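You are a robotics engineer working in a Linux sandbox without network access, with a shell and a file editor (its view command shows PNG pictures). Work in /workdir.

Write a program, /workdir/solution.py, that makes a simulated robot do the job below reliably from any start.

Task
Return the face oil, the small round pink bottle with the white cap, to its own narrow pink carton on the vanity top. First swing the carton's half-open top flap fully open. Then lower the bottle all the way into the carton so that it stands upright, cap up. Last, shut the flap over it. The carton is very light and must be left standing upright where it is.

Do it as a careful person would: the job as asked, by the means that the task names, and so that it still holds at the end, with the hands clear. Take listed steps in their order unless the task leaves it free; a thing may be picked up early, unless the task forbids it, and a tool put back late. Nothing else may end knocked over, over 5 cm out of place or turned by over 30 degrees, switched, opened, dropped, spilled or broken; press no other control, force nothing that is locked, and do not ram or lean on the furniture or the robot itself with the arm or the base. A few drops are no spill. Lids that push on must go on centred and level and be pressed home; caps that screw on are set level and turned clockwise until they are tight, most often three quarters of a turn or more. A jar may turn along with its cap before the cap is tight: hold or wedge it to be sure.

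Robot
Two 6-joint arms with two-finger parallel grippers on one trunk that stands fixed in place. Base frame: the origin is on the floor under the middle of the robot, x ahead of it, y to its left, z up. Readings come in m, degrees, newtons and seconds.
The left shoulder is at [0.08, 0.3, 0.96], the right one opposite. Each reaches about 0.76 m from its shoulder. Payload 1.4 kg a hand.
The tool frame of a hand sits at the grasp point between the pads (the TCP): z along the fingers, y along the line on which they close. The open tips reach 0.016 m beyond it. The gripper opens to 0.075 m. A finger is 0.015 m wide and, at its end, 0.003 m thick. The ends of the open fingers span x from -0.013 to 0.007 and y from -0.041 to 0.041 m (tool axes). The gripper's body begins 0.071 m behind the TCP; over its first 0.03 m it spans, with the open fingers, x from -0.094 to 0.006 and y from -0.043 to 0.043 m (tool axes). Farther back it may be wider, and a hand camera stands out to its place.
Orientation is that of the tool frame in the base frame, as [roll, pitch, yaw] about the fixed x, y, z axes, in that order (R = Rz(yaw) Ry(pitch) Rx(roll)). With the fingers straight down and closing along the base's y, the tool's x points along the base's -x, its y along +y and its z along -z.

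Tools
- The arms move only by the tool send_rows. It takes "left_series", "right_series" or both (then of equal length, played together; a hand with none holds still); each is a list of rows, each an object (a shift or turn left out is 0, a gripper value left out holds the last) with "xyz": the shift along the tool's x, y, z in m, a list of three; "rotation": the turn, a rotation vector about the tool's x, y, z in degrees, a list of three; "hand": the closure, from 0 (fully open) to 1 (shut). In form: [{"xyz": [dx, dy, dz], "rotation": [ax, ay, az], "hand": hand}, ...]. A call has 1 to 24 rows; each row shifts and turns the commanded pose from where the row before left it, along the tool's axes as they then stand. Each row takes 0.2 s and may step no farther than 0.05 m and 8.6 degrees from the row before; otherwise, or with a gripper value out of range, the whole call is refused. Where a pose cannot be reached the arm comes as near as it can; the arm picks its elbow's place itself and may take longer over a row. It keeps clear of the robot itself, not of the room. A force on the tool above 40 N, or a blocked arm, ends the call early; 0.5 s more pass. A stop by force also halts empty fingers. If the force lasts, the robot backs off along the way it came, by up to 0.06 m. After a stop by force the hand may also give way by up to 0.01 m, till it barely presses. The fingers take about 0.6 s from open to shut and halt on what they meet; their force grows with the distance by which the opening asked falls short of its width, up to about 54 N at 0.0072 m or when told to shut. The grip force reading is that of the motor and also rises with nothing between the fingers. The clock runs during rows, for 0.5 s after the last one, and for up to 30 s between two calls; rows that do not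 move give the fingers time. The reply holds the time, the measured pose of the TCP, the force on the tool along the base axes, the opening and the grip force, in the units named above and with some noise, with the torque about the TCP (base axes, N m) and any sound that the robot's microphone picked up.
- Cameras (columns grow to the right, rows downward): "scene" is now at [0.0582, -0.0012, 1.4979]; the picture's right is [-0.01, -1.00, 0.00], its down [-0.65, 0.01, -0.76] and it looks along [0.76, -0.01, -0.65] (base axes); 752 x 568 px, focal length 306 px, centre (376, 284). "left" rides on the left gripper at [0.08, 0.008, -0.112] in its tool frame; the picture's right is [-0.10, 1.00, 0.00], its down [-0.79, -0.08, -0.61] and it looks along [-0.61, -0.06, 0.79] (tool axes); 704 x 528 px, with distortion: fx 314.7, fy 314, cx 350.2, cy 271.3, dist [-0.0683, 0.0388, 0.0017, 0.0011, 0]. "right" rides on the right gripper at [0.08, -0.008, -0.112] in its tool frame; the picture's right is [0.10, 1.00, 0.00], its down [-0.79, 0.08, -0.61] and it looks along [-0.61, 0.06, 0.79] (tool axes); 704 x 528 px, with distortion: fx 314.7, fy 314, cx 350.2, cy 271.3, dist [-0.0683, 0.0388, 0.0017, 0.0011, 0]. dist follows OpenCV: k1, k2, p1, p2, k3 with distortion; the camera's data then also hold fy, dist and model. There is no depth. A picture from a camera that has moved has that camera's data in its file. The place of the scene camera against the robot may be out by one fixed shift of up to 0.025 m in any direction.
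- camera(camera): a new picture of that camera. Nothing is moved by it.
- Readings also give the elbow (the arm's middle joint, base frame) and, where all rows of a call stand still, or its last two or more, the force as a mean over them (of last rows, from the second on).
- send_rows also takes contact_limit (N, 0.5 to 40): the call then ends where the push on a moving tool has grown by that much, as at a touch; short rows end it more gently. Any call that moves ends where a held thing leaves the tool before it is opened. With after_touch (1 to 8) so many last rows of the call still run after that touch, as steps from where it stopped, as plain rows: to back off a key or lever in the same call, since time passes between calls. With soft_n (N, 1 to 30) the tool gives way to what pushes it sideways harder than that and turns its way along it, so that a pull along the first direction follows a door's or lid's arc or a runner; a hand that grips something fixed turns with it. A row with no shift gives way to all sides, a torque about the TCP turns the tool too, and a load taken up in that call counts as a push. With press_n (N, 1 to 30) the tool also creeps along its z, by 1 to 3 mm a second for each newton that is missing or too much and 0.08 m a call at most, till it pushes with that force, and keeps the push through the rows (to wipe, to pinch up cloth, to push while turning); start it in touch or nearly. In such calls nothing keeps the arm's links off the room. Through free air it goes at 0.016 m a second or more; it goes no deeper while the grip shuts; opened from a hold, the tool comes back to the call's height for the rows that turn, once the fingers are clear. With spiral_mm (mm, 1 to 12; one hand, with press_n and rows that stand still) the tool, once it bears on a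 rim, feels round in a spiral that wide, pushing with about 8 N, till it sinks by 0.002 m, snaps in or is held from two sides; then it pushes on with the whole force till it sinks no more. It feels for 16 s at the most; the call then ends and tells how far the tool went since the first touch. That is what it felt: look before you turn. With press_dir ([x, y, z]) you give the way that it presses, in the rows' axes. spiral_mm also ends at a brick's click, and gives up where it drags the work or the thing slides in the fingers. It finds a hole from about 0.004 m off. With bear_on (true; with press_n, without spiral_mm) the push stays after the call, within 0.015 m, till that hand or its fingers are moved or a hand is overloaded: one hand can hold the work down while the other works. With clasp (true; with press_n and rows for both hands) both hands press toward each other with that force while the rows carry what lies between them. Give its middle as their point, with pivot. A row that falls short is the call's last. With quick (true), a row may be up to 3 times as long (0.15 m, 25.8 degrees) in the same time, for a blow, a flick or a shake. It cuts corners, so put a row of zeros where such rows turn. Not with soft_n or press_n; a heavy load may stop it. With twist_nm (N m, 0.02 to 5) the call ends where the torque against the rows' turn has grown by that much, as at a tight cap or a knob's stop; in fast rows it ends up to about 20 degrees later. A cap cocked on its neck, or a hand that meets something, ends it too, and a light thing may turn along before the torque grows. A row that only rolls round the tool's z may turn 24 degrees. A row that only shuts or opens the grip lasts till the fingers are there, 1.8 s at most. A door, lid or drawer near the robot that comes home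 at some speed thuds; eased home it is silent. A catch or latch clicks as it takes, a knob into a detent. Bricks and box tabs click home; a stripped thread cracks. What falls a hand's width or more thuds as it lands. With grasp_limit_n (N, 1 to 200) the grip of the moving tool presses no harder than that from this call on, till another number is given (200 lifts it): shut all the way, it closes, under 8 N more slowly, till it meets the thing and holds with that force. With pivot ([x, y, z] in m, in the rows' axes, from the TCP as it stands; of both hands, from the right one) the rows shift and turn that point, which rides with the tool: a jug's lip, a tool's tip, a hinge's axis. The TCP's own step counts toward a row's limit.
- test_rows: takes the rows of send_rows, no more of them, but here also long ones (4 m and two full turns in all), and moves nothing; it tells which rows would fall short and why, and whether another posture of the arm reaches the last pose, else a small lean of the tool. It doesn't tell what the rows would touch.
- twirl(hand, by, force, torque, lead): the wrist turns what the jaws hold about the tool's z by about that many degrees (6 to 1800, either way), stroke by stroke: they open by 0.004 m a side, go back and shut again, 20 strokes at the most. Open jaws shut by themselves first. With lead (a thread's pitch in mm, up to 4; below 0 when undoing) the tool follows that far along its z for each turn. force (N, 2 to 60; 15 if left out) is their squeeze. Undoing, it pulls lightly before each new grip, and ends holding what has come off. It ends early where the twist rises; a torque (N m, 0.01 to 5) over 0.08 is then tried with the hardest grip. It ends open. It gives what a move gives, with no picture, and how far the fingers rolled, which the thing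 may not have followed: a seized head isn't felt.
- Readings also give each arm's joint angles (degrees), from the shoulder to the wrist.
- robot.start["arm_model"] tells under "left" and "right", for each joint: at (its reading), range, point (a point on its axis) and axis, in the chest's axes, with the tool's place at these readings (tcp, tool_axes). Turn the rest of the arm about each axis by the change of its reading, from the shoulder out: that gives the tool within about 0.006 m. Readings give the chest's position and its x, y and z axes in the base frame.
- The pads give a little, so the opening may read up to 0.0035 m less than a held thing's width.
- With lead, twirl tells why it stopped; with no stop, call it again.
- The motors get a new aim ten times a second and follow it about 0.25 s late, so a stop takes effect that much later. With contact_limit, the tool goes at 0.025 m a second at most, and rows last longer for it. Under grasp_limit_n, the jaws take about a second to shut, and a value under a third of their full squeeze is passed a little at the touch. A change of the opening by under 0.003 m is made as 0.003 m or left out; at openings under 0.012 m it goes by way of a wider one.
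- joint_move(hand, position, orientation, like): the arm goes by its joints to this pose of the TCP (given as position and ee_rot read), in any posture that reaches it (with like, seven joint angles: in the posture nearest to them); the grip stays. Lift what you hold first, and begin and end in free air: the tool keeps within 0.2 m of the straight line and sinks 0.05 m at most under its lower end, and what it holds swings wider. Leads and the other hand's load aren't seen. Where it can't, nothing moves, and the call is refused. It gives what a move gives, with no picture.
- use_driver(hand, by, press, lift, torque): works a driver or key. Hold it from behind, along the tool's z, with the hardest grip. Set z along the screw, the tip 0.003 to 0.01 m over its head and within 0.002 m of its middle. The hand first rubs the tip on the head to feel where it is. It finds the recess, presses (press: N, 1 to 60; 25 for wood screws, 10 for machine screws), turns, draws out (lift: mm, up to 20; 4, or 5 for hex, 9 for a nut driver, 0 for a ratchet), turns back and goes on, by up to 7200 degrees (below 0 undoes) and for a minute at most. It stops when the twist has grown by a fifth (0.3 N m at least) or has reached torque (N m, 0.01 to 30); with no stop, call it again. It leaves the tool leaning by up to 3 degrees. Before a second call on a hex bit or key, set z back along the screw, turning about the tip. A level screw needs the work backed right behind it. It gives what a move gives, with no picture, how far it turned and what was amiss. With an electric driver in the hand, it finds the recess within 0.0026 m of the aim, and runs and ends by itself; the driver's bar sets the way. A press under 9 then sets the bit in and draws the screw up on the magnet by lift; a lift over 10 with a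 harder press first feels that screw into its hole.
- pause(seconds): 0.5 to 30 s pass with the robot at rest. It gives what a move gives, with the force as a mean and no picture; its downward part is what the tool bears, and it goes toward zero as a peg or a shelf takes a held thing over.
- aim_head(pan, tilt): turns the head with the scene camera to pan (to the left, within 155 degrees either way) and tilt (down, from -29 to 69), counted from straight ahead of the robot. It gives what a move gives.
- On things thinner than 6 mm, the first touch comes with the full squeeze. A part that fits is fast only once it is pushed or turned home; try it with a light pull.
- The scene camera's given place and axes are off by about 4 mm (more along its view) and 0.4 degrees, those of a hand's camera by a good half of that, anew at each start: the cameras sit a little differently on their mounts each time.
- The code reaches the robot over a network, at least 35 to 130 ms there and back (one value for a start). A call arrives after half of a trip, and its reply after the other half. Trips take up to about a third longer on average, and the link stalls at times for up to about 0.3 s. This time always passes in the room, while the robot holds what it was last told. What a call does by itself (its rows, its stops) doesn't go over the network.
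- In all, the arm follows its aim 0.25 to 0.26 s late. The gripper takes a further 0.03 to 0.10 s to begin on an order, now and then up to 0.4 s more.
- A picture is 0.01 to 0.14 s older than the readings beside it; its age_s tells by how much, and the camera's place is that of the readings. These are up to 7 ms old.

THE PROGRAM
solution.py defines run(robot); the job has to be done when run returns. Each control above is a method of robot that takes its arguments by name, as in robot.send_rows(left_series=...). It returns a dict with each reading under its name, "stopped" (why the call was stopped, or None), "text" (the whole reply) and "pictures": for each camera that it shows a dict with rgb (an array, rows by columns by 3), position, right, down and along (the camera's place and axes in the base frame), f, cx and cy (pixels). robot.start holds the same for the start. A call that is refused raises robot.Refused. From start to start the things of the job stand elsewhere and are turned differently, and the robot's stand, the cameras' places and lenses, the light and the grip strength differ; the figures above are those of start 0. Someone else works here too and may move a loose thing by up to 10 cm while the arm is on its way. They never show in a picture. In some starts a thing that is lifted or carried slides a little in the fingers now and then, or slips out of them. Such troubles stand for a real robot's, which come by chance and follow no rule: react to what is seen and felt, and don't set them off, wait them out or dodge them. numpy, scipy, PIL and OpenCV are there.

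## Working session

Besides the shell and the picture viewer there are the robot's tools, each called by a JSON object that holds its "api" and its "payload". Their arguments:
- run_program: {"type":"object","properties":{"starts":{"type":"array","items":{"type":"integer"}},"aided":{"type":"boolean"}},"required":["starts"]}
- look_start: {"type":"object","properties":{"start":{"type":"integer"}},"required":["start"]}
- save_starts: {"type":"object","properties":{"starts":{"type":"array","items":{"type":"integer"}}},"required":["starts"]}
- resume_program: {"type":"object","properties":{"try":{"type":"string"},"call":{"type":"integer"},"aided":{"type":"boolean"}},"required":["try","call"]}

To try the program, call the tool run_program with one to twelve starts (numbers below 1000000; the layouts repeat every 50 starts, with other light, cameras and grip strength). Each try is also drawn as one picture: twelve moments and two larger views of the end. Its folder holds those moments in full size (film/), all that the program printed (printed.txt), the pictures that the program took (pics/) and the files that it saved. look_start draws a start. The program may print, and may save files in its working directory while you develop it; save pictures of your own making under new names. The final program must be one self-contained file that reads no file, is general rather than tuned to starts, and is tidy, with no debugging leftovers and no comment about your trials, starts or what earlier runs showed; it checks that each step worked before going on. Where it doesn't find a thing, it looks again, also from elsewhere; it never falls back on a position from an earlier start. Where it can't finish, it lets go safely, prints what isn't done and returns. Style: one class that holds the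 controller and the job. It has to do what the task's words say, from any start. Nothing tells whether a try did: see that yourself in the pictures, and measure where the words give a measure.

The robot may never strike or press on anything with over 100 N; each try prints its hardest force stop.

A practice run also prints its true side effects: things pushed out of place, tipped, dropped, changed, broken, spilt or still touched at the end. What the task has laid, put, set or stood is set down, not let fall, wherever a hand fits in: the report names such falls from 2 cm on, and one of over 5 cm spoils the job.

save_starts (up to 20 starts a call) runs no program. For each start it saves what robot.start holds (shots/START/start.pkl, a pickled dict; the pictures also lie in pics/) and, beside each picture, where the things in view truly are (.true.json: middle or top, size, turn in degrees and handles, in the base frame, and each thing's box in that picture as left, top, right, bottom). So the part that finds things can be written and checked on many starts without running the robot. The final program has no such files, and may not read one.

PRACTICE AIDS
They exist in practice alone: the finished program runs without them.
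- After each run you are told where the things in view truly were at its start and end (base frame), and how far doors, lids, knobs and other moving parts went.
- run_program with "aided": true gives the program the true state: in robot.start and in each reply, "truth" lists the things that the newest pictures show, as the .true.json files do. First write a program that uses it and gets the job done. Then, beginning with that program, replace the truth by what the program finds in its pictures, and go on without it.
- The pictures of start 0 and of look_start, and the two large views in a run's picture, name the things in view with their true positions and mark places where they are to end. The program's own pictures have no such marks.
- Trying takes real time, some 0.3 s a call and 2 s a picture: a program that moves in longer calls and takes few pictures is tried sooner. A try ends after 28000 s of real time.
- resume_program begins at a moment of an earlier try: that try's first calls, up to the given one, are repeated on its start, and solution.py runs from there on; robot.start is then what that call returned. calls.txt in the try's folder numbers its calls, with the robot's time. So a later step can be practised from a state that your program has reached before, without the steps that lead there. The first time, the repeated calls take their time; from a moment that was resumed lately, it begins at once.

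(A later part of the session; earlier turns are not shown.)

```bash
cd /workdir/dev; ls -la; wc -l p*.py; cat p1_geo.py
```

```text
total 2380
drwxr-xr-x 2 agent agent    4096 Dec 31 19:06 .
drwxr-xr-x 7 agent agent    4096 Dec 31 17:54 ..
-rw-r--r-- 1 agent agent    3993 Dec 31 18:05 ba.pkl
-rw-r--r-- 1 agent agent    3117 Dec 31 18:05 ba.py
-rw-r--r-- 1 agent agent    2114 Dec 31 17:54 base.py
-rw-r--r-- 1 agent agent    1005 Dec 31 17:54 e1.py
-rw-r--r-- 1 agent agent     726 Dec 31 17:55 e2.py
-rw-r--r-- 1 agent agent    1281 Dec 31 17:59 e3.py
-rw-r--r-- 1 agent agent    2335 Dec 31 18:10 e4.py
-rw-r--r-- 1 agent agent    2954 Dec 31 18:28 e5.py
-rw-r--r-- 1 agent agent    5738 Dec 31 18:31 e6.py
-rw-r--r-- 1 agent agent    1702 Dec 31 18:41 e7.py
-rw-r--r-- 1 agent agent    2080 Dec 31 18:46 e8.py
-rw-r--r-- 1 agent agent     966 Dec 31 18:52 e9.py
-rw-r--r-- 1 agent agent    1135 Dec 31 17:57 fing.py
-rw-r--r-- 1 agent agent 2214100 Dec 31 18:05 fit1.pkl
-rw-r--r-- 1 agent agent    2558 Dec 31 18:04 fit1.py
-rw-r--r-- 1 agent agent    1476 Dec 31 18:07 fo.py
-rw-r--r-- 1 agent agent     726 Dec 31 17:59 ik.py
-rw-r--r-- 1 agent agent    2392 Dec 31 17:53 kin.py
-rw-r--r-- 1 agent agent     170 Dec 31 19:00 lib.py
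-rw-r--r-- 1 agent agent     549 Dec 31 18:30 mk.py
-rw-r--r-- 1 agent agent    1034 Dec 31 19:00 off.py
-rw-r--r-- 1 agent agent    4371 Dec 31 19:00 p1_geo.py
-rw-r--r-- 1 agent agent   15641 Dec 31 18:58 p2_vis.py
-rw-r--r-- 1 agent agent    5898 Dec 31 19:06 p3_solid.py
-rw-r--r-- 1 agent agent   11689 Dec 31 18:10 p4_core.py
-rw-r--r-- 1 agent agent    8791 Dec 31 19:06 p5_plan.py
-rw-r--r-- 1 agent agent    1207 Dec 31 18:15 rect.py
-rw-r--r-- 1 agent agent     829 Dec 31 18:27 t1.py
-rw-r--r-- 1 agent agent     383 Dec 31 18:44 t2.py
-rw-r--r-- 1 agent agent     717 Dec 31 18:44 t3.py
-rw-r--r-- 1 agent agent     752 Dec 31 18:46 t4.py
-rw-r--r-- 1 agent agent     562 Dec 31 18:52 t5.py
-rw-r--r-- 1 agent agent    1056 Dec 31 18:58 t6.py
-rw-r--r-- 1 agent agent     617 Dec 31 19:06 t7.py
-rw-r--r-- 1 agent agent     743 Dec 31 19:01 t8.py
-rw-r--r-- 1 agent agent     586 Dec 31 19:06 t9.py
-rw-r--r-- 1 agent agent     919 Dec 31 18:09 t_fing.py
-rw-r--r-- 1 agent agent    1744 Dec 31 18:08 t_scene.py
-rw-r--r-- 1 agent agent   11036 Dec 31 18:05 vis.py
-rw-r--r-- 1 agent agent    1149 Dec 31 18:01 viz.py
-rw-r--r-- 1 agent agent     501 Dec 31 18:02 z.py
  130 p1_geo.py
  283 p2_vis.py
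  109 p3_solid.py
  228 p4_core.py
  149 p5_plan.py
  899 total
"""Put the face oil back into its carton: open the flap, lower the bottle in, shut the flap."""
from functools import lru_cache
from itertools import product
from types import SimpleNamespace

import cv2
import numpy as np
from scipy.spatial import ConvexHull
from scipy.spatial.transform import Rotation

UP = np.array([0.0, 0.0, 1.0])
DEG = np.pi / 180
SIDE = {"left": 1, "right": -1}
OTHER = {"left": "right", "right": "left"}

# The things (m). Carton frame: middle of its foot, z up, x toward the flap's hinge.
TOP = 0.88
HALF_LONG, HALF_WIDE, RIM = 0.022, 0.019, 0.1115
FLAP_LONG, TAB_AT, TAB_LONG, TAB_HALF = 0.044, 0.0425, 0.0118, 0.0163
FLAP_STOP = 160 * DEG
BODY_R, CAP_R, SHOULDER, CAP_FOOT, BOTTLE_H = 0.0148, 0.0119, 0.072, 0.078, 0.1048
ROLL_TOP = 1.163

# The arm (m, rad): upper arm, forearm, wrist link, TCP seen from the wrist, joint limits.
UPPER, FORE, WRIST = 0.264, 0.2522, 0.0738
TCP = np.array([0.0435, 0.0, 0.1666])
LOW = np.array([-100, -80, 20, -68, -80, -110]) * DEG
HIGH = np.array([100, 110, 155, 96, 80, 110]) * DEG
OPEN = 0.075
# A finger from tip to root, in tool axes: z, x of its back, x of its belly, thickness.
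FINGER = np.array([[0.0162, -0.0026, 0.0056, 0.0025], [0.0054, -0.0119, 0.0056, 0.0045],
                   [-0.0086, -0.0224, 0.0056, 0.0073], [-0.0236, -0.0334, 0.0056, 0.0133],
                   [-0.0486, -0.0624, 0.0056, 0.0235], [-0.0590, -0.0940, 0.0066, 0.0260]])
LENS = np.array([0.0795, 0.0078, -0.1123])


# ---------------------------------------------------------------- frames and kinematics

def unit(v):
    return np.asarray(v, float) / np.linalg.norm(v)


def heading(angle):
    return np.array([np.cos(angle), np.sin(angle), 0.0])


def wrap(angle):
    return (angle + np.pi) % (2 * np.pi) - np.pi


def turn(vector):
    return cv2.Rodrigues(np.array(vector, float))[0]


def turn_vector(R):
    return Rotation.from_matrix(R).as_rotvec()


def frame(R=None, p=(0, 0, 0)):
    T = np.eye(4)
    T[:3, 3] = p
    if R is not None:
        T[:3, :3] = R
    return T


def twist(v):
    return frame(turn(v[3:]), v[:3])


def inverse(T):
    return frame(T[:3, :3].T, -T[:3, :3].T @ T[:3, 3])


def carry(T, points):
    return np.asarray(points) @ T[:3, :3].T + T[:3, 3]


def shifted(T, by):
    return frame(T[:3, :3], T[:3, 3] + by)


def between(A, B, share):
    return frame(A[:3, :3] @ turn(share * turn_vector(A[:3, :3].T @ B[:3, :3])),
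                 A[:3, 3] + share * (B[:3, 3] - A[:3, 3]))


def pointing(azimuth, pitch, roll=0.0):
    """Tool axes with the fingers heading along azimuth, raised by pitch from straight down."""
    return turn(azimuth * UP) @ turn([0, np.pi - pitch, 0]) @ turn(roll * UP)


def flap_frame(angle):
    return frame(turn([0, angle, 0]), [HALF_LONG, 0, RIM])


def arm_chain(hand, q):
    """Shoulder, elbow and wrist points and the tool's pose for six joint angles."""
    out = heading(q[0])
    points = [np.array([0.06, 0.3 * SIDE[hand], 0.96]) + 0.02 * out]
    for length, lean in zip((UPPER, FORE, WRIST), np.cumsum(q[1:4])):
        points.append(points[-1] + length * (np.sin(lean) * out + np.cos(lean) * UP))
    R = turn(q[0] * UP) @ turn([0, sum(q[1:4]), 0]) @ turn([q[4], 0, 0]) @ turn(q[5] * UP)
    return np.array(points), frame(R, points[-1] + R @ TCP)


def tool_pose(hand, q):
    return arm_chain(hand, q)[1]


def joint_angles(hand, T):
    """Joint angles for a tool pose; out of reach, the elbow's angle comes out as zero."""
    R = T[:3, :3]
    wrist = T[:3, 3] - R @ TCP - [0.06, 0.3 * SIDE[hand], 0.96]
    pan = np.arctan2(wrist[1], wrist[0])
    lean = np.arctan2(R[:, 2] @ heading(pan), R[2, 2])
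    lean += 2 * np.pi * (lean < -np.pi / 2)
    out, up = np.hypot(*wrist[:2]) - 0.02 - WRIST * np.sin(lean), wrist[2] - WRIST * np.cos(lean)
    bend = np.arccos(np.clip((out ** 2 + up ** 2 - UPPER ** 2 - FORE ** 2) / (2 * UPPER * FORE), -1, 1))
    lift = np.arctan2(out, up) - np.arctan2(FORE * np.sin(bend), UPPER + FORE * np.cos(bend))
    M = (turn(pan * UP) @ turn([0, lean, 0])).T @ R
    return np.array([pan, lift, bend, lean - lift - bend,
                     np.arctan2(-M[1, 2], M[2, 2]), np.arctan2(-M[0, 1], M[0, 0])])


def finger_corners(opening, side):
    return np.array([[x, side * (opening / 2 + y), z] for z, back, belly, thick in FINGER
                     for x in (back, belly) for y in (0, thick)])
```

```bash
cd /workdir/dev; cat p2_vis.py
```

```text
# ---------------------------------------------------------------- pictures

BACK, PINK, DARK, CAP, LINING = range(5)
PINKNESS = np.array([0, 1, 0, 0, 0.7])
LIGHTNESS = np.array([0, 0, -1, 0, 0])
RING = np.array([[1, -1, 0], [1, 1, 0], [-1, 1, 0], [-1, -1, 0]]) * [HALF_LONG, HALF_WIDE, 0]
# Flat panels (part, corner, two sides, outer and inner look) and the bottle's drums.
PANELS = [("carton", RING[i], RING[(i + 1) % 4] - RING[i], RIM * UP, PINK, DARK) for i in range(4)] + [
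    ("flap", *np.array([[0, -HALF_WIDE, 0], [0, 2 * HALF_WIDE, 0], [-FLAP_LONG, 0, 0]]), PINK, LINING),
    ("flap", *np.array([[-TAB_AT, -TAB_HALF, 0], [0, 2 * TAB_HALF, 0], [0, 0, -TAB_LONG]]), PINK, LINING)]
DRUMS = [(BODY_R, 0, SHOULDER, PINK), (CAP_R, SHOULDER, CAP_FOOT, PINK), (CAP_R, CAP_FOOT, BOTTLE_H, CAP)]
BOUNDS = {"carton": np.vstack([RING, RING + RIM * UP]),
          "flap": np.array([[x, y, z] for x in (-FLAP_LONG, 0) for y in (-HALF_WIDE, HALF_WIDE)
                            for z in (-TAB_LONG, 0)]),
          "bottle": np.array([[x, y, z] for x in (-BODY_R, BODY_R) for y in (-BODY_R, BODY_R)
                              for z in (0, BOTTLE_H)])}


def prepare(data):
    """A picture with its lens, its pose as read, and maps of pinkness and brightness."""
    rgb = data["rgb"].astype(np.float32) + 2
    logs = np.log(cv2.GaussianBlur(rgb, (0, 0), 0.7))
    grey, tint = logs.mean(2), logs[..., ::2] - logs[..., 1:2]
    few = logs[::4, ::4].reshape(-1, 3)
    bright = few.mean(1) > np.median(few.mean(1))
    white = np.median(few[bright].mean(1))
    tints = (few[:, ::2] - few[:, 1:2])[bright & (few.max(1) <= max(np.log(252), white))]
    cast_of_light = np.median(tints, 0)
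    for _ in range(3):
        near = np.linalg.norm(tints - cast_of_light, axis=1) < 0.04
        if near.any():
            cast_of_light = tints[near].mean(0)
    along, across = (tint - cast_of_light) @ [0.89, 0.45], (tint - cast_of_light) @ [-0.45, 0.89]
    pink = np.clip((along - 0.02) / 0.12, 0, 1) * np.exp(-(across / (0.025 + 0.25 * np.abs(along))) ** 4)
    pink *= np.clip((0.8 - along) / 0.2, 0, 1) * np.clip((grey - white + 1.5) / 0.4, 0, 1)
    U, _, Vt = np.linalg.svd(np.column_stack([data["right"], data["down"], data["along"]]))
    return SimpleNamespace(
        rgb=rgb, maps=np.dstack([pink, grey - white]).astype(np.float32),
        hidden=np.zeros(grey.shape, np.float32), size=np.array(grey.shape[::-1]),
        pose=frame(U @ Vt, data["position"]), f=np.array([data["f"], data.get("fy", data["f"])]),
        centre=np.array([data["cx"], data["cy"]]) - 0.5, dist=np.array(data.get("dist", np.zeros(5))))


def project(pic, points):
    z = np.maximum(points[..., 2], 1e-3)
    x, y = np.clip(points[..., 0] / z, -2, 2), np.clip(points[..., 1] / z, -2, 2)
    k1, k2, p1, p2, k3 = pic.dist
    r = x * x + y * y
    return np.stack([x * k + 2 * p1 * x * y + p2 * (r + 2 * x * x),
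                     y * k + 2 * p2 * x * y + p1 * (r + 2 * y * y)], -1) * pic.f + pic.centre


def rays(pic, pixels):
    d = np.concatenate([(pixels - pic.centre) / pic.f, np.ones(pixels.shape[:-1] + (1,))], -1)
    for _ in range(3):
        d[..., :2] += (pixels - project(pic, d)) / pic.f
    return d


def sample(image, pixels):
    at = pixels.reshape(len(pixels), -1, 2).astype(np.float32)
    values = cv2.remap(image, at[..., 0], at[..., 1], cv2.INTER_LINEAR, borderMode=cv2.BORDER_REPLICATE)
    return values.reshape(pixels.shape[:-1] + image.shape[2:])


def hide(pic, points, margin):
    """Marks the hull of these points (camera frame) as covered in the picture."""
    points = points[points[:, 2] > 0.02]
    if len(points) > 2:
        hull = cv2.convexHull(project(pic, points).astype(np.int32))
        cv2.fillConvexPoly(pic.hidden, hull, 1)
        cv2.polylines(pic.hidden, [hull], True, 1, 2 * margin)


def trace(parts, directions):
    """Depth, number and look of the first model surface along each ray."""
    depth = np.full(len(directions), 9.0)
    face, look = np.full(len(directions), -1), np.full(len(directions), BACK)

    def hit(met, t, number, kind):
        met = met & (t > 0.01) & (t < depth)
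        depth[met], face[met], look[met] = t[met], number, np.broadcast_to(kind, met.shape)[met]

    for number, (part, corner, one, two, outer, inner) in enumerate(PANELS):
        if part in parts:
            eye, d = inverse(parts[part])[:3, 3] - corner, directions @ parts[part][:3, :3]
            normal = np.cross(one, two)
            t = -(eye @ normal) / (d @ normal + 1e-15)
            at = (eye + t[:, None] * d) @ np.column_stack([one / (one @ one), two / (two @ two)])
            hit(((at >= 0) & (at <= 1)).all(1), t, number, np.where(d @ normal < 0, outer, inner))
    if "bottle" in parts:
        eye, d = inverse(parts["bottle"])[:3, 3], directions @ parts["bottle"][:3, :3]
        a, b = (d[:, :2] ** 2).sum(1) + 1e-12, d[:, :2] @ eye[:2]
        for radius, foot, head, kind in DRUMS:
            square = b * b - a * (eye[:2] @ eye[:2] - radius ** 2)
            root = np.sqrt(np.maximum(square, 0))
            ends = (np.array([[foot], [head]]) - eye[2]) / (d[:, 2] + 1e-12)
            enter, leave = np.maximum((-b - root) / a, ends.min(0)), np.minimum((root - b) / a, ends.max(0))
            hit((square > 0) & (enter < leave), enter, len(PANELS) + kind, kind)
    return depth, face, look


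def placed(parts, points, names):
    result = np.zeros_like(points)
    for name, T in parts.items():
        result[names == name] = carry(T, points[names == name])
    return result


def model_lines(parts):
    """The straight pieces (part, from, to) of the model's edges and outlines."""
    lines = []
    for part, corner, one, two, _, _ in PANELS:
        if part in parts:
            lines += [(part, corner, corner + two), (part, corner + two, corner + two + one),
                      (part, corner, corner + one) if part == "carton" else (part, corner + one, corner + one + two)]
    if "bottle" in parts:
        eye = inverse(parts["bottle"])[:3, 3]
        facing, far = np.arctan2(eye[1], eye[0]), np.hypot(*eye[:2]) + 1e-9
        for radius, foot, head in ((BODY_R, 0.004, SHOULDER - 0.005), (CAP_R, CAP_FOOT + 0.001, BOTTLE_H - 0.002)):
            for side in (-1, 1):
                edge = radius * heading(facing + side * np.arccos(min(radius / far, 1)))
                lines.append(("bottle", edge + foot * UP, edge + head * UP))
        for radius, z in ((BODY_R - 0.001, 0.0009), (CAP_R, CAP_FOOT), (CAP_R - 0.0005, BOTTLE_H)):
            for angle in facing + np.array([-48, -24, 0, 24, 48, 132, 156, 180, 204, 228]) * DEG:
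                middle, half = radius * heading(angle) + z * UP, 0.21 * radius * heading(angle + np.pi / 2)
                lines.append(("bottle", middle - half, middle + half))
    return lines


def edge_samples(pic, parts, lines, spacing):
    """Points along the lines, each with its pixel and the line's normal there."""
    points, ways, names = [np.zeros((0, 3))], [np.zeros((0, 3))], []
    for part, a, b in lines:
        ends = project(pic, carry(parts[part], [a, b]))
        count = int(min(np.linalg.norm(ends[1] - ends[0]), 600) / spacing + 0.6)
        points.append(a + np.outer((np.arange(count) + 0.5) / max(count, 1), b - a))
        ways.append(np.tile(unit(b - a), (count, 1)))
        names += [part] * count
    points, names = np.vstack(points), np.array(names, str)
    seen = placed(parts, points, names)
    pixels = project(pic, seen)
    along = project(pic, placed(parts, points + 1e-4 * np.vstack(ways), names)) - pixels
    along /= np.linalg.norm(along, axis=1, keepdims=True) + 1e-12
    return SimpleNamespace(points=points, names=names, seen=seen, pixels=pixels, normals=along[:, ::-1] * [1, -1])


def thing_edges(pic, parts, names, spacing=4):
    """Edge samples of the named parts that the picture should show, with the looks on both sides."""
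    edges = edge_samples(pic, parts, [line for line in model_lines(parts) if line[0] in names], spacing)
    beside = edges.pixels[:, None] + np.array([-2.2, -0.9, 0.9, 2.2])[:, None] * edges.normals[:, None]
    _, face, look = (a.reshape(-1, 4) for a in trace(parts, rays(pic, beside.reshape(-1, 2))))
    depth = edges.seen[:, 2]
    keep = (face[:, 0] == face[:, 1]) & (face[:, 2] == face[:, 3]) & (face[:, 1] != face[:, 2]) & (depth > 0.03)
    keep &= trace(parts, edges.seen / np.maximum(depth, 1e-3)[:, None])[0] > depth - 0.004
    keep &= ((edges.pixels > 5) & (edges.pixels < pic.size - 6)).all(1)
    if keep.any():
        keep &= sample(pic.hidden, edges.pixels[:, None])[:, 0] == 0
    edges.looks = look[:, 1:3]
    return SimpleNamespace(**{name: values[keep] for name, values in vars(edges).items()})


def finger_edges(pic, parts):
    """Edge samples of the camera's own open fingers."""
    lines = []
    for side in (-1, 1):
        inner = [np.array([back, side * OPEN / 2, z]) for z, back, _, _ in FINGER[:4]]
        outer = [np.array([belly, side * (OPEN / 2 + thick), z]) for z, _, belly, thick in FINGER[:5]]
        inner[0] = 0.6 * inner[0] + 0.4 * inner[1]
        for chain in (inner[::-side], outer[::side]):
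            lines += [("tool", a, b) for a, b in zip(chain, chain[1:])]
    edges = edge_samples(pic, parts, lines, 3)
    edges.looks = np.tile([DARK, BACK], (len(edges.points), 1))
    return edges


def match_edges(pic, edges, reach):
    """For each sample, how far along its normal the fitting picture edge lies, and how clear it is."""
    pad = 6
    steps = np.arange(-2 * reach - pad, 2 * reach + pad + 1) / 2
    aside = np.array([-1.2, 0, 1.2])[:, None] * (edges.normals[:, ::-1] * [-1, 1])[:, None, None]
    grid = edges.pixels[:, None, None] + steps[:, None, None] * edges.normals[:, None, None] + aside
    middle = np.arange(pad, len(steps) - pad)
    offsets, rows = steps[middle], np.arange(len(grid))

    def jump(image, width):
        total = np.cumsum(sample(image, grid).mean(2), 1)
        return (total[:, middle + width] - total[:, middle] - total[:, middle - 1] + total[:, middle - width - 1]) / width

    change, colour = jump(pic.maps, 5), jump(pic.rgb, 2)
    pinker, lighter = np.diff(PINKNESS[edges.looks]), np.diff(LIGHTNESS[edges.looks])
    plain = ((np.abs(pinker) < 0.5) & (lighter == 0))[:, 0]
    score = np.where(lighter != 0, lighter * change[..., 1], 1.5 * np.sign(pinker) * change[..., 0])
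    score[plain] = np.linalg.norm(colour[plain], axis=2) / 40 * (reach <= 3)
    best = np.argmax(score * np.exp(-0.35 * (offsets / reach) ** 2), 1)
    clear = np.clip(score[rows, best], 0, 1)
    slope = np.maximum(np.einsum("nkc,nc->nk", colour, jump(pic.rgb, 5)[rows, best]), 0)
    slope *= np.exp(-0.5 * ((offsets - offsets[best, None]) / 1.6) ** 2)
    peak = np.maximum(slope - 0.5 * slope.max(1, keepdims=True), 0) + 1e-9
    return peak @ offsets / peak.sum(1), np.where(clear > 0.15, clear, 0) * np.where(plain, 0.6, 1)


def pixel_shifts(pic, place, x, free, points, names):
    """Derivatives of the points' pixels by the free entries of the state."""
    base = project(pic, placed(place(x), points, names))
    slopes = np.zeros(base.shape + (len(x),))
    for i in free:
        moved = x.copy()
        moved[i] += 1e-6
        slopes[..., i] = (project(pic, placed(place(moved), points, names)) - base) / 1e-6
    return slopes


def fit_edges(pic, place, outline, free, prior, spread, x, reaches):
    """Iterated Kalman update of the state from the edges; place(x) gives the parts in the camera frame."""
    known = np.linalg.inv(spread)
    fit = SimpleNamespace(x=prior, spread=spread, support={}, count={}, surprise=0.0)
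    for reach in reaches:
        edges = outline(place(x))
        if len(edges.points) < 6:
            return fit
        offsets, clear = match_edges(pic, edges, reach)
        J = np.einsum("nci,nc->ni", pixel_shifts(pic, place, x, free, edges.points, edges.names), edges.normals)
        step = np.zeros(len(x))
        for scale in np.geomspace(0.7 * reach, max(0.5, reach / 5), 5):
            weight = clear / (1 + ((J @ step - offsets) / scale) ** 2) ** 1.5 / max(1, reach / 3) ** 2
            sure = J.T @ (J * weight[:, None]) + known
            step = np.linalg.solve(sure, J.T @ (weight * offsets) + known @ (prior - x))
        x = x + step
    good = (clear > 0) * np.exp(-0.5 * ((offsets - J @ step) / 0.8) ** 2)
    for name in set(edges.names):
        fit.support[name], fit.count[name] = good[edges.names == name].mean(), np.sum(edges.names == name)
    fit.x, fit.spread, fit.surprise = x, np.linalg.inv(sure), np.sqrt((x - prior) @ known @ (x - prior))
    return fit


def slide(pic, parts, reach):
    """Slides the model's picture over the real one; gives the best shift in pixels and its score."""
    corners = project(pic, np.vstack([carry(T, BOUNDS[name]) for name, T in parts.items()]))
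    low, high = np.maximum(corners.min(0), -60), np.minimum(corners.max(0), pic.size + 60)
    if (high - low < 4).any():
        return np.zeros(2), 0.0
    step = max(1, int(max(high - low) / 55))
    band, reach = max(2, int(0.06 * max(high - low) / step)), int(reach / step) + 1
    low, high = (low // step).astype(int) - band - 1, (high // step).astype(int) + band + 2
    grid = np.stack(np.meshgrid(np.arange(low[0], high[0]), np.arange(low[1], high[1])), -1) * step + (step - 1) / 2
    look = trace(parts, rays(pic, grid.reshape(-1, 2)))[2].reshape(grid.shape[:2])
    near = cv2.dilate((look != BACK).astype(np.uint8), np.ones((2 * band + 1,) * 2, np.uint8)) > 0
    model = np.dstack([np.select([look == PINK, look == LINING, near], [1.0, 0.2, -1.0], 0),
                       np.select([look == DARK, look == PINK, look == CAP], [1.0, -0.3, -1.0], 0)])
    corner, size = (low - reach) * step, high - low + 2 * reach
    cut = np.float32([[1, 0, -corner[0]], [0, 1, -corner[1]]])
    maps, free = (cv2.warpAffine(image, cut, tuple(int(n) for n in size * step), flags=cv2.INTER_NEAREST)
                  for image in (pic.maps, 1 - pic.hidden))
    real = np.dstack([np.minimum(1.5 * maps[..., 0], 1) - 0.4, 1.3 * np.clip(-2 * maps[..., 1] - 1.4, 0, 1) - 0.3])
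    real = cv2.resize(real * free[..., None], tuple(int(n) for n in size), interpolation=cv2.INTER_AREA)
    scores = cv2.matchTemplate(real, model.astype(np.float32), cv2.TM_CCORR) / max(np.sum(look != BACK), 1)
    best = np.unravel_index(np.argmax(scores), scores.shape)
    return (np.array(best[::-1]) - reach) * step, scores[best]


def pink_spots(pic):
    """Middles (pixels) of the pink patches, the plainest first."""
    blurred = cv2.GaussianBlur(pic.maps[..., 0] * (1 - pic.hidden), (0, 0), 4)
    rows, columns = np.nonzero((blurred == cv2.dilate(blurred, np.ones((15, 15), np.uint8))) & (blurred > 0.25))
    return np.column_stack([columns, rows])[np.argsort(-blurred[rows, columns])].astype(float)


def find_roll(pic, lens):
    """Pixel of the paper roll's top, a dark hole in a white ring, with the score of the match."""
    step = 0.004
    level = np.stack(np.meshgrid(np.arange(0.4, 0.92, step), np.arange(-0.6, 0.1, step), [ROLL_TOP], indexing="ij"), -1)
    pixels = project(pic, carry(inverse(lens), level[:, :, 0]))
    light = np.exp(np.minimum(sample(pic.maps[..., 1].copy(), pixels), 0))
    far = np.hypot(*np.mgrid[-12:13, -12:13]) * step
    hole, ring = far < 0.015, (far > 0.028) & (far < 0.042)
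    darkest = cv2.erode(light, ring.astype(np.uint8))
    score = darkest - cv2.filter2D(light, -1, hole / hole.sum())
    best = np.unravel_index(np.argmax(cv2.GaussianBlur(score, (0, 0), 1)), score.shape)
    return pixels[best], score[best]
```

```bash
cd /workdir/dev; cat p3_solid.py p4_core.py
```

```text
# ---------------------------------------------------------------- clearances

def block(xs, ys, zs):
    return np.array([[x, y, z] for x in xs for y in ys for z in zs], float)


def drum(radius, low, high, middle=(0, 0), sides=10):
    ring = [radius / np.cos(np.pi / sides) * heading(2 * np.pi * k / sides) for k in range(sides)]
    return np.array([p + [*middle, z] for p in ring for z in (low, high)])


def solid(pieces, spacing):
    """Convex pieces as their face planes, with points spread along their edges."""
    planes, points = [], []
    for corners in pieces:
        hull = ConvexHull(corners)
        normals = hull.equations[:, :3]
        planes.append(np.unique(hull.equations.round(6), axis=0))
        points.append(corners[hull.vertices])
        edges = {tuple(sorted(np.delete(face, k))) for i, face in enumerate(hull.simplices) for k in range(3)
                 if normals[i] @ normals[hull.neighbors[i, k]] < 0.98}
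        for a, b in (corners[list(edge)] for edge in edges):
            points.append(np.linspace(a, b, int(np.linalg.norm(b - a) / spacing) + 2)[1:-1])
    points = np.vstack(points)
    middle = (points.min(0) + points.max(0)) / 2
    return SimpleNamespace(pieces=pieces, planes=np.vstack(planes), points=points, middle=middle,
                           radius=np.linalg.norm(points - middle, axis=1).max(),
                           firsts=np.cumsum([0] + [len(p) for p in planes[:-1]]))


def distance(body, T, points):
    """How far the points, carried by T, stay outside the body at the least."""
    planes = body.planes @ T
    beyond = planes[:, :3] @ points.T + planes[:, 3:]
    return min(piece.max(0).min() for piece in np.split(beyond, body.firsts[1:]))


def gap(one, at_one, two, at_two):
    T = inverse(at_one) @ at_two
    apart = np.linalg.norm(carry(T, two.middle) - one.middle) - one.radius - two.radius
    return apart if apart > 0.03 else min(distance(one, T, two.points), distance(two, inverse(T), one.points))


def room_between(bodies, scene):
    """The least gap between (solid, pose) bodies and a scene of (solid, pose, margin)."""
    return min((gap(*body, other, at) - margin for body in bodies for other, at, margin in scene), default=1.0)


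def penalty(*rooms):
    """Grows as any of these spare distances runs out."""
    return np.inf if min(rooms) < 0 else float(np.exp(-np.array(rooms) / 0.006).sum())


@lru_cache(None)
def gripper(opening):
    both = [finger_corners(opening, side) for side in (-1, 1)]
    return solid([corners[a:b] for corners in both for a, b in ((0, 16), (12, 20), (16, 24))] + [
        block((-0.094, 0.007), (-0.046, 0.046), (-0.097, -0.059)), drum(0.033, -0.2, -0.095, (-0.0435, 0), 8),
        block((-0.01, 0.075), (-0.018, 0.018), (-0.135, -0.11)),
        block((0.068, 0.102), (-0.023, 0.023), (-0.137, -0.1))], 0.015)


def arm_bodies(hand, T, opening):
    q = joint_angles(hand, T)
    points, pan = arm_chain(hand, q)[0], turn(q[0] * UP)
    return [(gripper(round(opening, 3)), T), (CUFF, frame(pan @ turn([0, sum(q[1:4]), 0]), points[2])),
            (FOREARM, frame(pan @ turn([0, sum(q[1:3]), 0]), points[1]))]


CUFF = solid([block((-0.08, 0.04), (-0.04, 0.04), (-0.03, WRIST + 0.03))], 0.04)
FOREARM = solid([block((-0.06, 0.04), (-0.04, 0.04), (-0.04, FORE))], 0.06)
CARTON = solid([BOUNDS["carton"]], 0.008)
WALLS = solid([block(xs, ys, (RIM - 0.02, RIM)) for side in (-1, 1) for xs, ys in (
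    (side * np.array([HALF_LONG - 0.001, HALF_LONG]), (-HALF_WIDE, HALF_WIDE)),
    ((-HALF_LONG, HALF_LONG), side * np.array([HALF_WIDE - 0.001, HALF_WIDE])))], 0.002)
BOTTLE = solid([drum(BODY_R, 0, SHOULDER), drum(CAP_R, SHOULDER, BOTTLE_H)], 0.015)
LID = solid([block((-FLAP_LONG, 0), (-HALF_WIDE, HALF_WIDE), (-0.0005, 0.0005)),
             block((-TAB_AT - 0.0005, -TAB_AT + 0.0005), (-TAB_HALF, TAB_HALF), (-TAB_LONG, 0))], 0.003)
LID_POINTS = np.vstack([LID.points, block(np.arange(-0.041, -0.01, 0.003), np.arange(-0.015, 0.016, 0.003), [0])])
RIM_POINTS = WALLS.points[WALLS.points[:, 2] > RIM - 1e-4]
WEDGE = solid([np.vstack([finger_corners(0, side)[:16] for side in (-1, 1)])], 1)
TIP = np.array([0.0015, 0, 0.0162])
# The vanity and what stands on it, seen from the foot of the paper roll: the top, the basin's rim, the tap,
# the roll, three tall bottles, the cosmetics rack, and the make-up mirror's foot and head.
VANITY = solid([block((-0.27, 0.3), (-0.4, 1.0), (-0.3, 0)), block((-0.22, 0.24), (0.42, 0.88), (0, 0.008)),
                block((0.05, 0.25), (0.55, 0.78), (0, 0.12)), drum(0.056, 0, 0.29),
                drum(0.033, 0, 0.14, (0.053, 0.086), 6), drum(0.033, 0, 0.205, (0.108, 0.14), 6),
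                drum(0.055, 0, 0.275, (0.193, 0.219), 6), block((0.07, 0.26), (-0.05, 0.13), (0, 0.15)),
                drum(0.085, 0, 0.06, (-0.097, -0.158), 8),
                carry(frame(turn(34 * DEG * UP) @ turn([53 * DEG, 0, 0]), [-0.097, -0.158, 0.293]),
                      drum(0.14, -0.025, 0.025))], 0.1)


def first_touch(points, axes, spot, sign):
    """Slides shut fingertips with these axes along sign * z through the spot (x, y) till they meet the points.

    Gives the tool's pose, the point that is met, and how much the way changes if the hand strays aside."""
    start = frame(axes, [*spot, points[0, 2] - sign * 0.06] - axes @ TIP)
    planes = WEDGE.planes @ inverse(start)
    strays = 0.004 * np.array([[0, 0, 0], [1, 0, 0], [-1, 0, 0], [0, 1, 0], [0, -1, 0]])
    rate = sign * planes[:, 2] + 1e-9
    travel = (planes[:, :3] @ points.T + planes[:, 3:] + (strays @ planes[:, :3].T)[..., None]) / rate[:, None]
    enter, leave = travel[:, rate > 0].max(1), travel[:, rate < 0].min(1)
    met = np.where(enter < leave, enter, 1)
    first = met.min(1)
    stray = np.abs(first - first[0]).max() if first[0] < 1 else 1.0
    return shifted(start, sign * min(first[0], 0.08) * UP), points[np.argmin(met[0])], stray


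# ---------------------------------------------------------------- the controller and the job

# Entries of the estimated state. Of an arm: fixed joint offsets, the joints' play at the moment and
# the camera's seat; the head camera's seat; small changes to the poses of the things; the flap's angle.
OFFSET = {"left": np.arange(0, 6), "right": np.arange(18, 24)}
PLAY = {hand: entries + 6 for hand, entries in OFFSET.items()}
SEAT = {"left": np.arange(12, 18), "right": np.arange(30, 36), "scene": np.arange(36, 42)}
POSE = {"carton": np.arange(42, 48), "bottle": np.arange(48, 54)}
FLAP = 54
PLAY_SPREAD = np.array([0.10, 0.12, 0.15, 0.15, 0.15, 0.20]) * DEG
BACKLASH = 0.2 * DEG
PARTS = {"carton": ("carton", "flap"), "bottle": ("bottle",)}


def upright(shift, yaw):
    """Spread of a pose that stands on the top."""
    return [shift, shift, 2e-4, 1e-3, 1e-3, yaw]


class FaceOilJob:
    """Keeps one estimate of both arms, the cameras and the things, and does the job by it."""

    def __init__(self, robot):
        self.robot = robot
        self.reading = robot.start
        self.x, self.spread = np.zeros(FLAP + 1), np.eye(FLAP + 1)
        self.base = {}
        self.holder = None
        self.arms = {}
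        for hand, side in SIDE.items():
            read = self.read_pose(hand)
            seat = inverse(read) @ prepare(robot.start["pictures"][hand]).pose
            seat[:3, 3] = LENS * [1, side, 1]
            self.arms[hand] = SimpleNamespace(
                seat=seat, seat_checks=0, aim=read, angles=joint_angles(hand, read), slack=0.0,
                lag=np.array([[-0.2, -0.5, -0.55, -0.35, -0.35, -0.25], [0.2, 0.6, 0.25, 0.4, 0.35, 0.25]]) * DEG)
            self.forget(OFFSET[hand], np.array([0.7, 1.3, 1.3, 2.2, 2.0, 2.6]) * DEG)
            self.forget(PLAY[hand], PLAY_SPREAD)
            self.forget(SEAT[hand], [0.002] * 3 + [0.004] * 3)
        self.forget(SEAT["scene"], [0.012] * 3 + [0.007] * 3)
        self.x[FLAP] = 45 * DEG
        self.forget([FLAP], [5 * DEG])

    # ------------------------------------------------------------ the estimate

    def forget(self, entries, sizes):
        self.spread[entries, :] = 0
        self.spread[:, entries] = 0
        self.spread[entries, entries] = np.square(sizes)

    def loosen(self, entries, sizes):
        self.spread[entries, entries] += np.square(sizes)

    def put(self, name, pose, sizes):
        self.base[name] = pose
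        self.x[POSE[name]] = 0
        self.forget(POSE[name], sizes)

    def read_pose(self, hand):
        R = Rotation.from_euler("xyz", self.reading[hand + "_ee_rot"], degrees=True).as_matrix()
        return frame(R, self.reading[hand + "_position"])

    def joint_error(self, hand, x):
        return x[OFFSET[hand]] + x[PLAY[hand]] + [self.arms[hand].slack, 0, 0, 0, 0, 0]

    def hand_pose(self, hand, x=None):
        return tool_pose(hand, self.arms[hand].angles + self.joint_error(hand, self.x if x is None else x))

    def pose(self, name, x=None):
        x = self.x if x is None else x
        if name == "flap":
            return self.pose("carton", x) @ flap_frame(x[FLAP])
        T = self.base[name] @ twist(x[POSE[name]])
        return self.hand_pose(self.holder, x) @ T if name == "bottle" and self.holder else T

    def lens_pose(self, pic, x):
        if pic.camera == "scene":
            return pic.pose @ twist(x[SEAT["scene"]])
        return self.hand_pose(pic.camera, x) @ self.arms[pic.camera].seat @ twist(x[SEAT[pic.camera]])

    def parts_in(self, pic, x):
        view = inverse(self.lens_pose(pic, x))
        return {part: view @ self.pose(part, x) for name in self.base for part in PARTS[name]}

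    def free_entries(self, pic):
        hands = {pic.camera, self.holder} & set(SIDE)
        return np.concatenate([SEAT[pic.camera], [FLAP]] + [POSE[name] for name in self.base]
                              + [entries[hand] for hand in hands for entries in (OFFSET, PLAY)])

    # ------------------------------------------------------------ looking

    def picture(self, camera):
        pic = prepare(self.robot.camera(camera=camera)["pictures"][camera])
        pic.camera = camera
        if camera in SIDE and self.arms[camera].seat_checks < 2 and self.reading[camera + "_opening"] > OPEN - 0.0008:
            self.check_seat(pic)
        view = inverse(self.lens_pose(pic, self.x))
        for hand in SIDE:
            T, margin = view @ self.hand_pose(hand), 3 if hand == camera else 6
            for side in (-1, 1):
                corners = carry(T, finger_corners(self.reading[hand + "_opening"], side))
                for i in range(0, len(corners) - 4, 4):
                    hide(pic, corners[i:i + 8], margin)
            hide(pic, carry(T, [[x, y, z] for x in (-0.094, 0.007) for y in (-0.055, 0.055) for z in (-0.06, -0.11)]), margin)
        return pic

    def check_seat(self, pic):
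        """Finds how the hand's camera sits from where it shows the open fingers."""
        arm, entries = self.arms[pic.camera], SEAT[pic.camera]
        fit = fit_edges(pic, lambda x: {"tool": inverse(arm.seat @ twist(x[entries]))},
                        lambda parts: finger_edges(pic, parts), entries, self.x, self.spread, self.x, (7, 5, 3, 2))
        if fit.support.get("tool", 0) > 0.5:
            self.x, self.spread = fit.x, fit.spread
            arm.seat_checks += 1

    def fit(self, pic, names, lead, spread, start=None):
        """Fits the named parts to the picture, after sliding the part `lead` to where it is seen."""
        x = self.x.copy() if start is None else start.copy()
        place, free = (lambda state: self.parts_in(pic, state)), self.free_entries(pic)
        parts = place(x)
        middle = BOUNDS[lead].mean(0)[None]
        J = pixel_shifts(pic, place, x, free, middle, np.array([lead]))[0]
        doubt = J @ spread @ J.T
        reach = min(3 * np.sqrt(np.linalg.eigvalsh(doubt)[1]), 160)
        if reach > 6:
            shift, _ = slide(pic, {part: parts[part] for part in PARTS[lead]}, reach)
            x += spread @ J.T @ np.linalg.solve(doubt + np.eye(2), shift)
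        reaches = (4, 3, 2, 2) if pic.camera == "scene" else (9, 6, 4, 3, 2, 2)
        return fit_edges(pic, place, lambda parts: thing_edges(pic, parts, names, 2.5 if pic.camera == "scene" else 4),
                         free, self.x, spread, x, reaches)

    def search(self, pic, name):
        """Looks all over the picture for a standing thing of unknown place."""
        lens, found = self.lens_pose(pic, self.x), []
        for pixel in pink_spots(pic)[:14]:
            way = lens[:3, :3] @ rays(pic, pixel)
            spot = lens[:3, 3] + way * (TOP + (0.05 if name == "carton" else 0.035) - lens[2, 3]) / way[2]
            if not (way[2] < 0 and 0.25 < spot[0] < 0.82 and abs(spot[1]) < 0.5):
                continue
            for yaw in np.arange(0, 360, 15 if name == "carton" else 360) * DEG:
                T = inverse(lens) @ frame(turn(yaw * UP), [*spot[:2], TOP])
                parts = {name: T, "flap": T @ flap_frame(self.x[FLAP])}
                score = slide(pic, {part: parts[part] for part in PARTS[name]}, 0.035 * pic.f[0] / T[2, 3])[1]
                found.append((score, lens @ T))
        best = None
        for score, T in sorted(found, key=lambda entry: -entry[0])[:6]:
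            self.put(name, T, upright(0.02, 0.2 if name == "carton" else 1e-3))
            fit = self.fit(pic, PARTS[name], name, self.spread)
            fit.base, fit.merit = T, score + sum(fit.support.get(part, 0) * share for part, share in zip(PARTS[name], (1, 0.3)))
            if fit.support.get(name, 0) > 0.6 and (best is None or fit.merit > best.merit):
                best = fit
        if best is None:
            self.base.pop(name, None)
            return None
        self.base[name], self.x, self.spread = best.base, best.x, best.spread
        return best

    # ------------------------------------------------------------ moving

    def take(self, reply):
        self.reading = reply
        for hand, arm in self.arms.items():
            angles = joint_angles(hand, self.read_pose(hand))
            moved = np.abs(angles - arm.angles)
            arm.slack = np.clip(arm.slack - (angles[0] - arm.angles[0]), -BACKLASH, BACKLASH)
            arm.angles = angles
            kept = np.exp(-moved / (6 * DEG) - moved.max() / (20 * DEG))
            entries = PLAY[hand]
            self.x[entries] *= kept
            self.spread[entries, :] *= kept[:, None]
            self.spread[:, entries] *= kept
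            self.loosen(entries, PLAY_SPREAD * np.sqrt(1 - kept ** 2))

    def follow(self, hand, poses, grip=None, **options):
        """One row for each pose. Every joint is aimed past its goal by what its friction holds back."""
        arm = self.arms[hand]
        at, aim, pose = arm.angles.copy(), joint_angles(hand, arm.aim), arm.aim
        rows, way, run = [], np.zeros(6, int), np.zeros(6)
        goals = [joint_angles(hand, T) - self.x[OFFSET[hand]] - self.x[PLAY[hand]] for T in poses]
        link = at[0] + arm.slack
        for i, goal in enumerate(goals):
            if abs(goal[0] - link) > 0.04 * DEG:
                link, goal[0] = goal[0], goal[0] + BACKLASH * np.sign(goal[0] - link)
            else:
                goal[0] = at[0]
            moves = np.abs(goal - at) > 0.04 * DEG
            new = np.where(moves, goal > at, way)
            lag = arm.lag[new, np.arange(6)]
            stages = [np.where(moves, at + lag, aim)] * (i == 0) + [np.where(moves, goal + lag, aim)]
            run = np.where(new == way, run, 0) + moves * np.abs(goal - at)
            at, way, aim = np.where(moves, goal, at), new, stages[-1]
            for stage in stages:
                target = tool_pose(hand, stage)
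                whole = inverse(pose) @ target
                count = int(max(np.linalg.norm(whole[:3, 3]) / 0.048, np.linalg.norm(turn_vector(whole[:3, :3])) / (8.3 * DEG))) + 1
                for k in range(count):
                    step = inverse(between(pose, target, k / count)) @ between(pose, target, (k + 1) / count)
                    rows.append({"xyz": step[:3, 3].tolist(), "rotation": (turn_vector(step[:3, :3]) / DEG).tolist()})
                pose = target
        if grip is not None:
            rows[0]["hand"] = grip
        for first in range(0, len(rows), 24):
            self.take(self.robot.send_rows(**{hand + "_series": rows[first:first + 24]}, **options))
            if self.reading["stopped"]:
                arm.aim = self.read_pose(hand)
                return False
        arm.aim = pose
        learn = np.nonzero((run > 0.12 * DEG) & (np.abs(aim - arm.angles) < 2 * DEG))[0]
        arm.lag[way[learn], learn] += 0.5 * ((aim - arm.angles)[learn] - arm.lag[way[learn], learn])
        return True

    def go(self, hand, goal, pace=0.025, grip=None):
        """Straight to the goal, easing in at its end."""
        start = self.hand_pose(hand)
        step = inverse(start) @ goal
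        length = max(np.linalg.norm(step[:3, 3]), 0.25 * np.linalg.norm(turn_vector(step[:3, :3])), 1e-6)
        left, stride = [0.0], min(pace, 0.001)
        while left[-1] + stride < length:
            left.append(left[-1] + stride)
            stride = min(pace, 2.5 * stride)
        return self.follow(hand, [between(start, goal, 1 - rest / length) for rest in left[::-1]], grip)

    def miss(self, hand, goal, point=(0, 0, 0)):
        return carry(self.hand_pose(hand), point) - carry(goal, point)

    def squeeze(self, hand, opening, **options):
        self.take(self.robot.send_rows(**{hand + "_series": [{"hand": float(np.clip(1 - opening / OPEN, 0, 1))}]}, **options))
```

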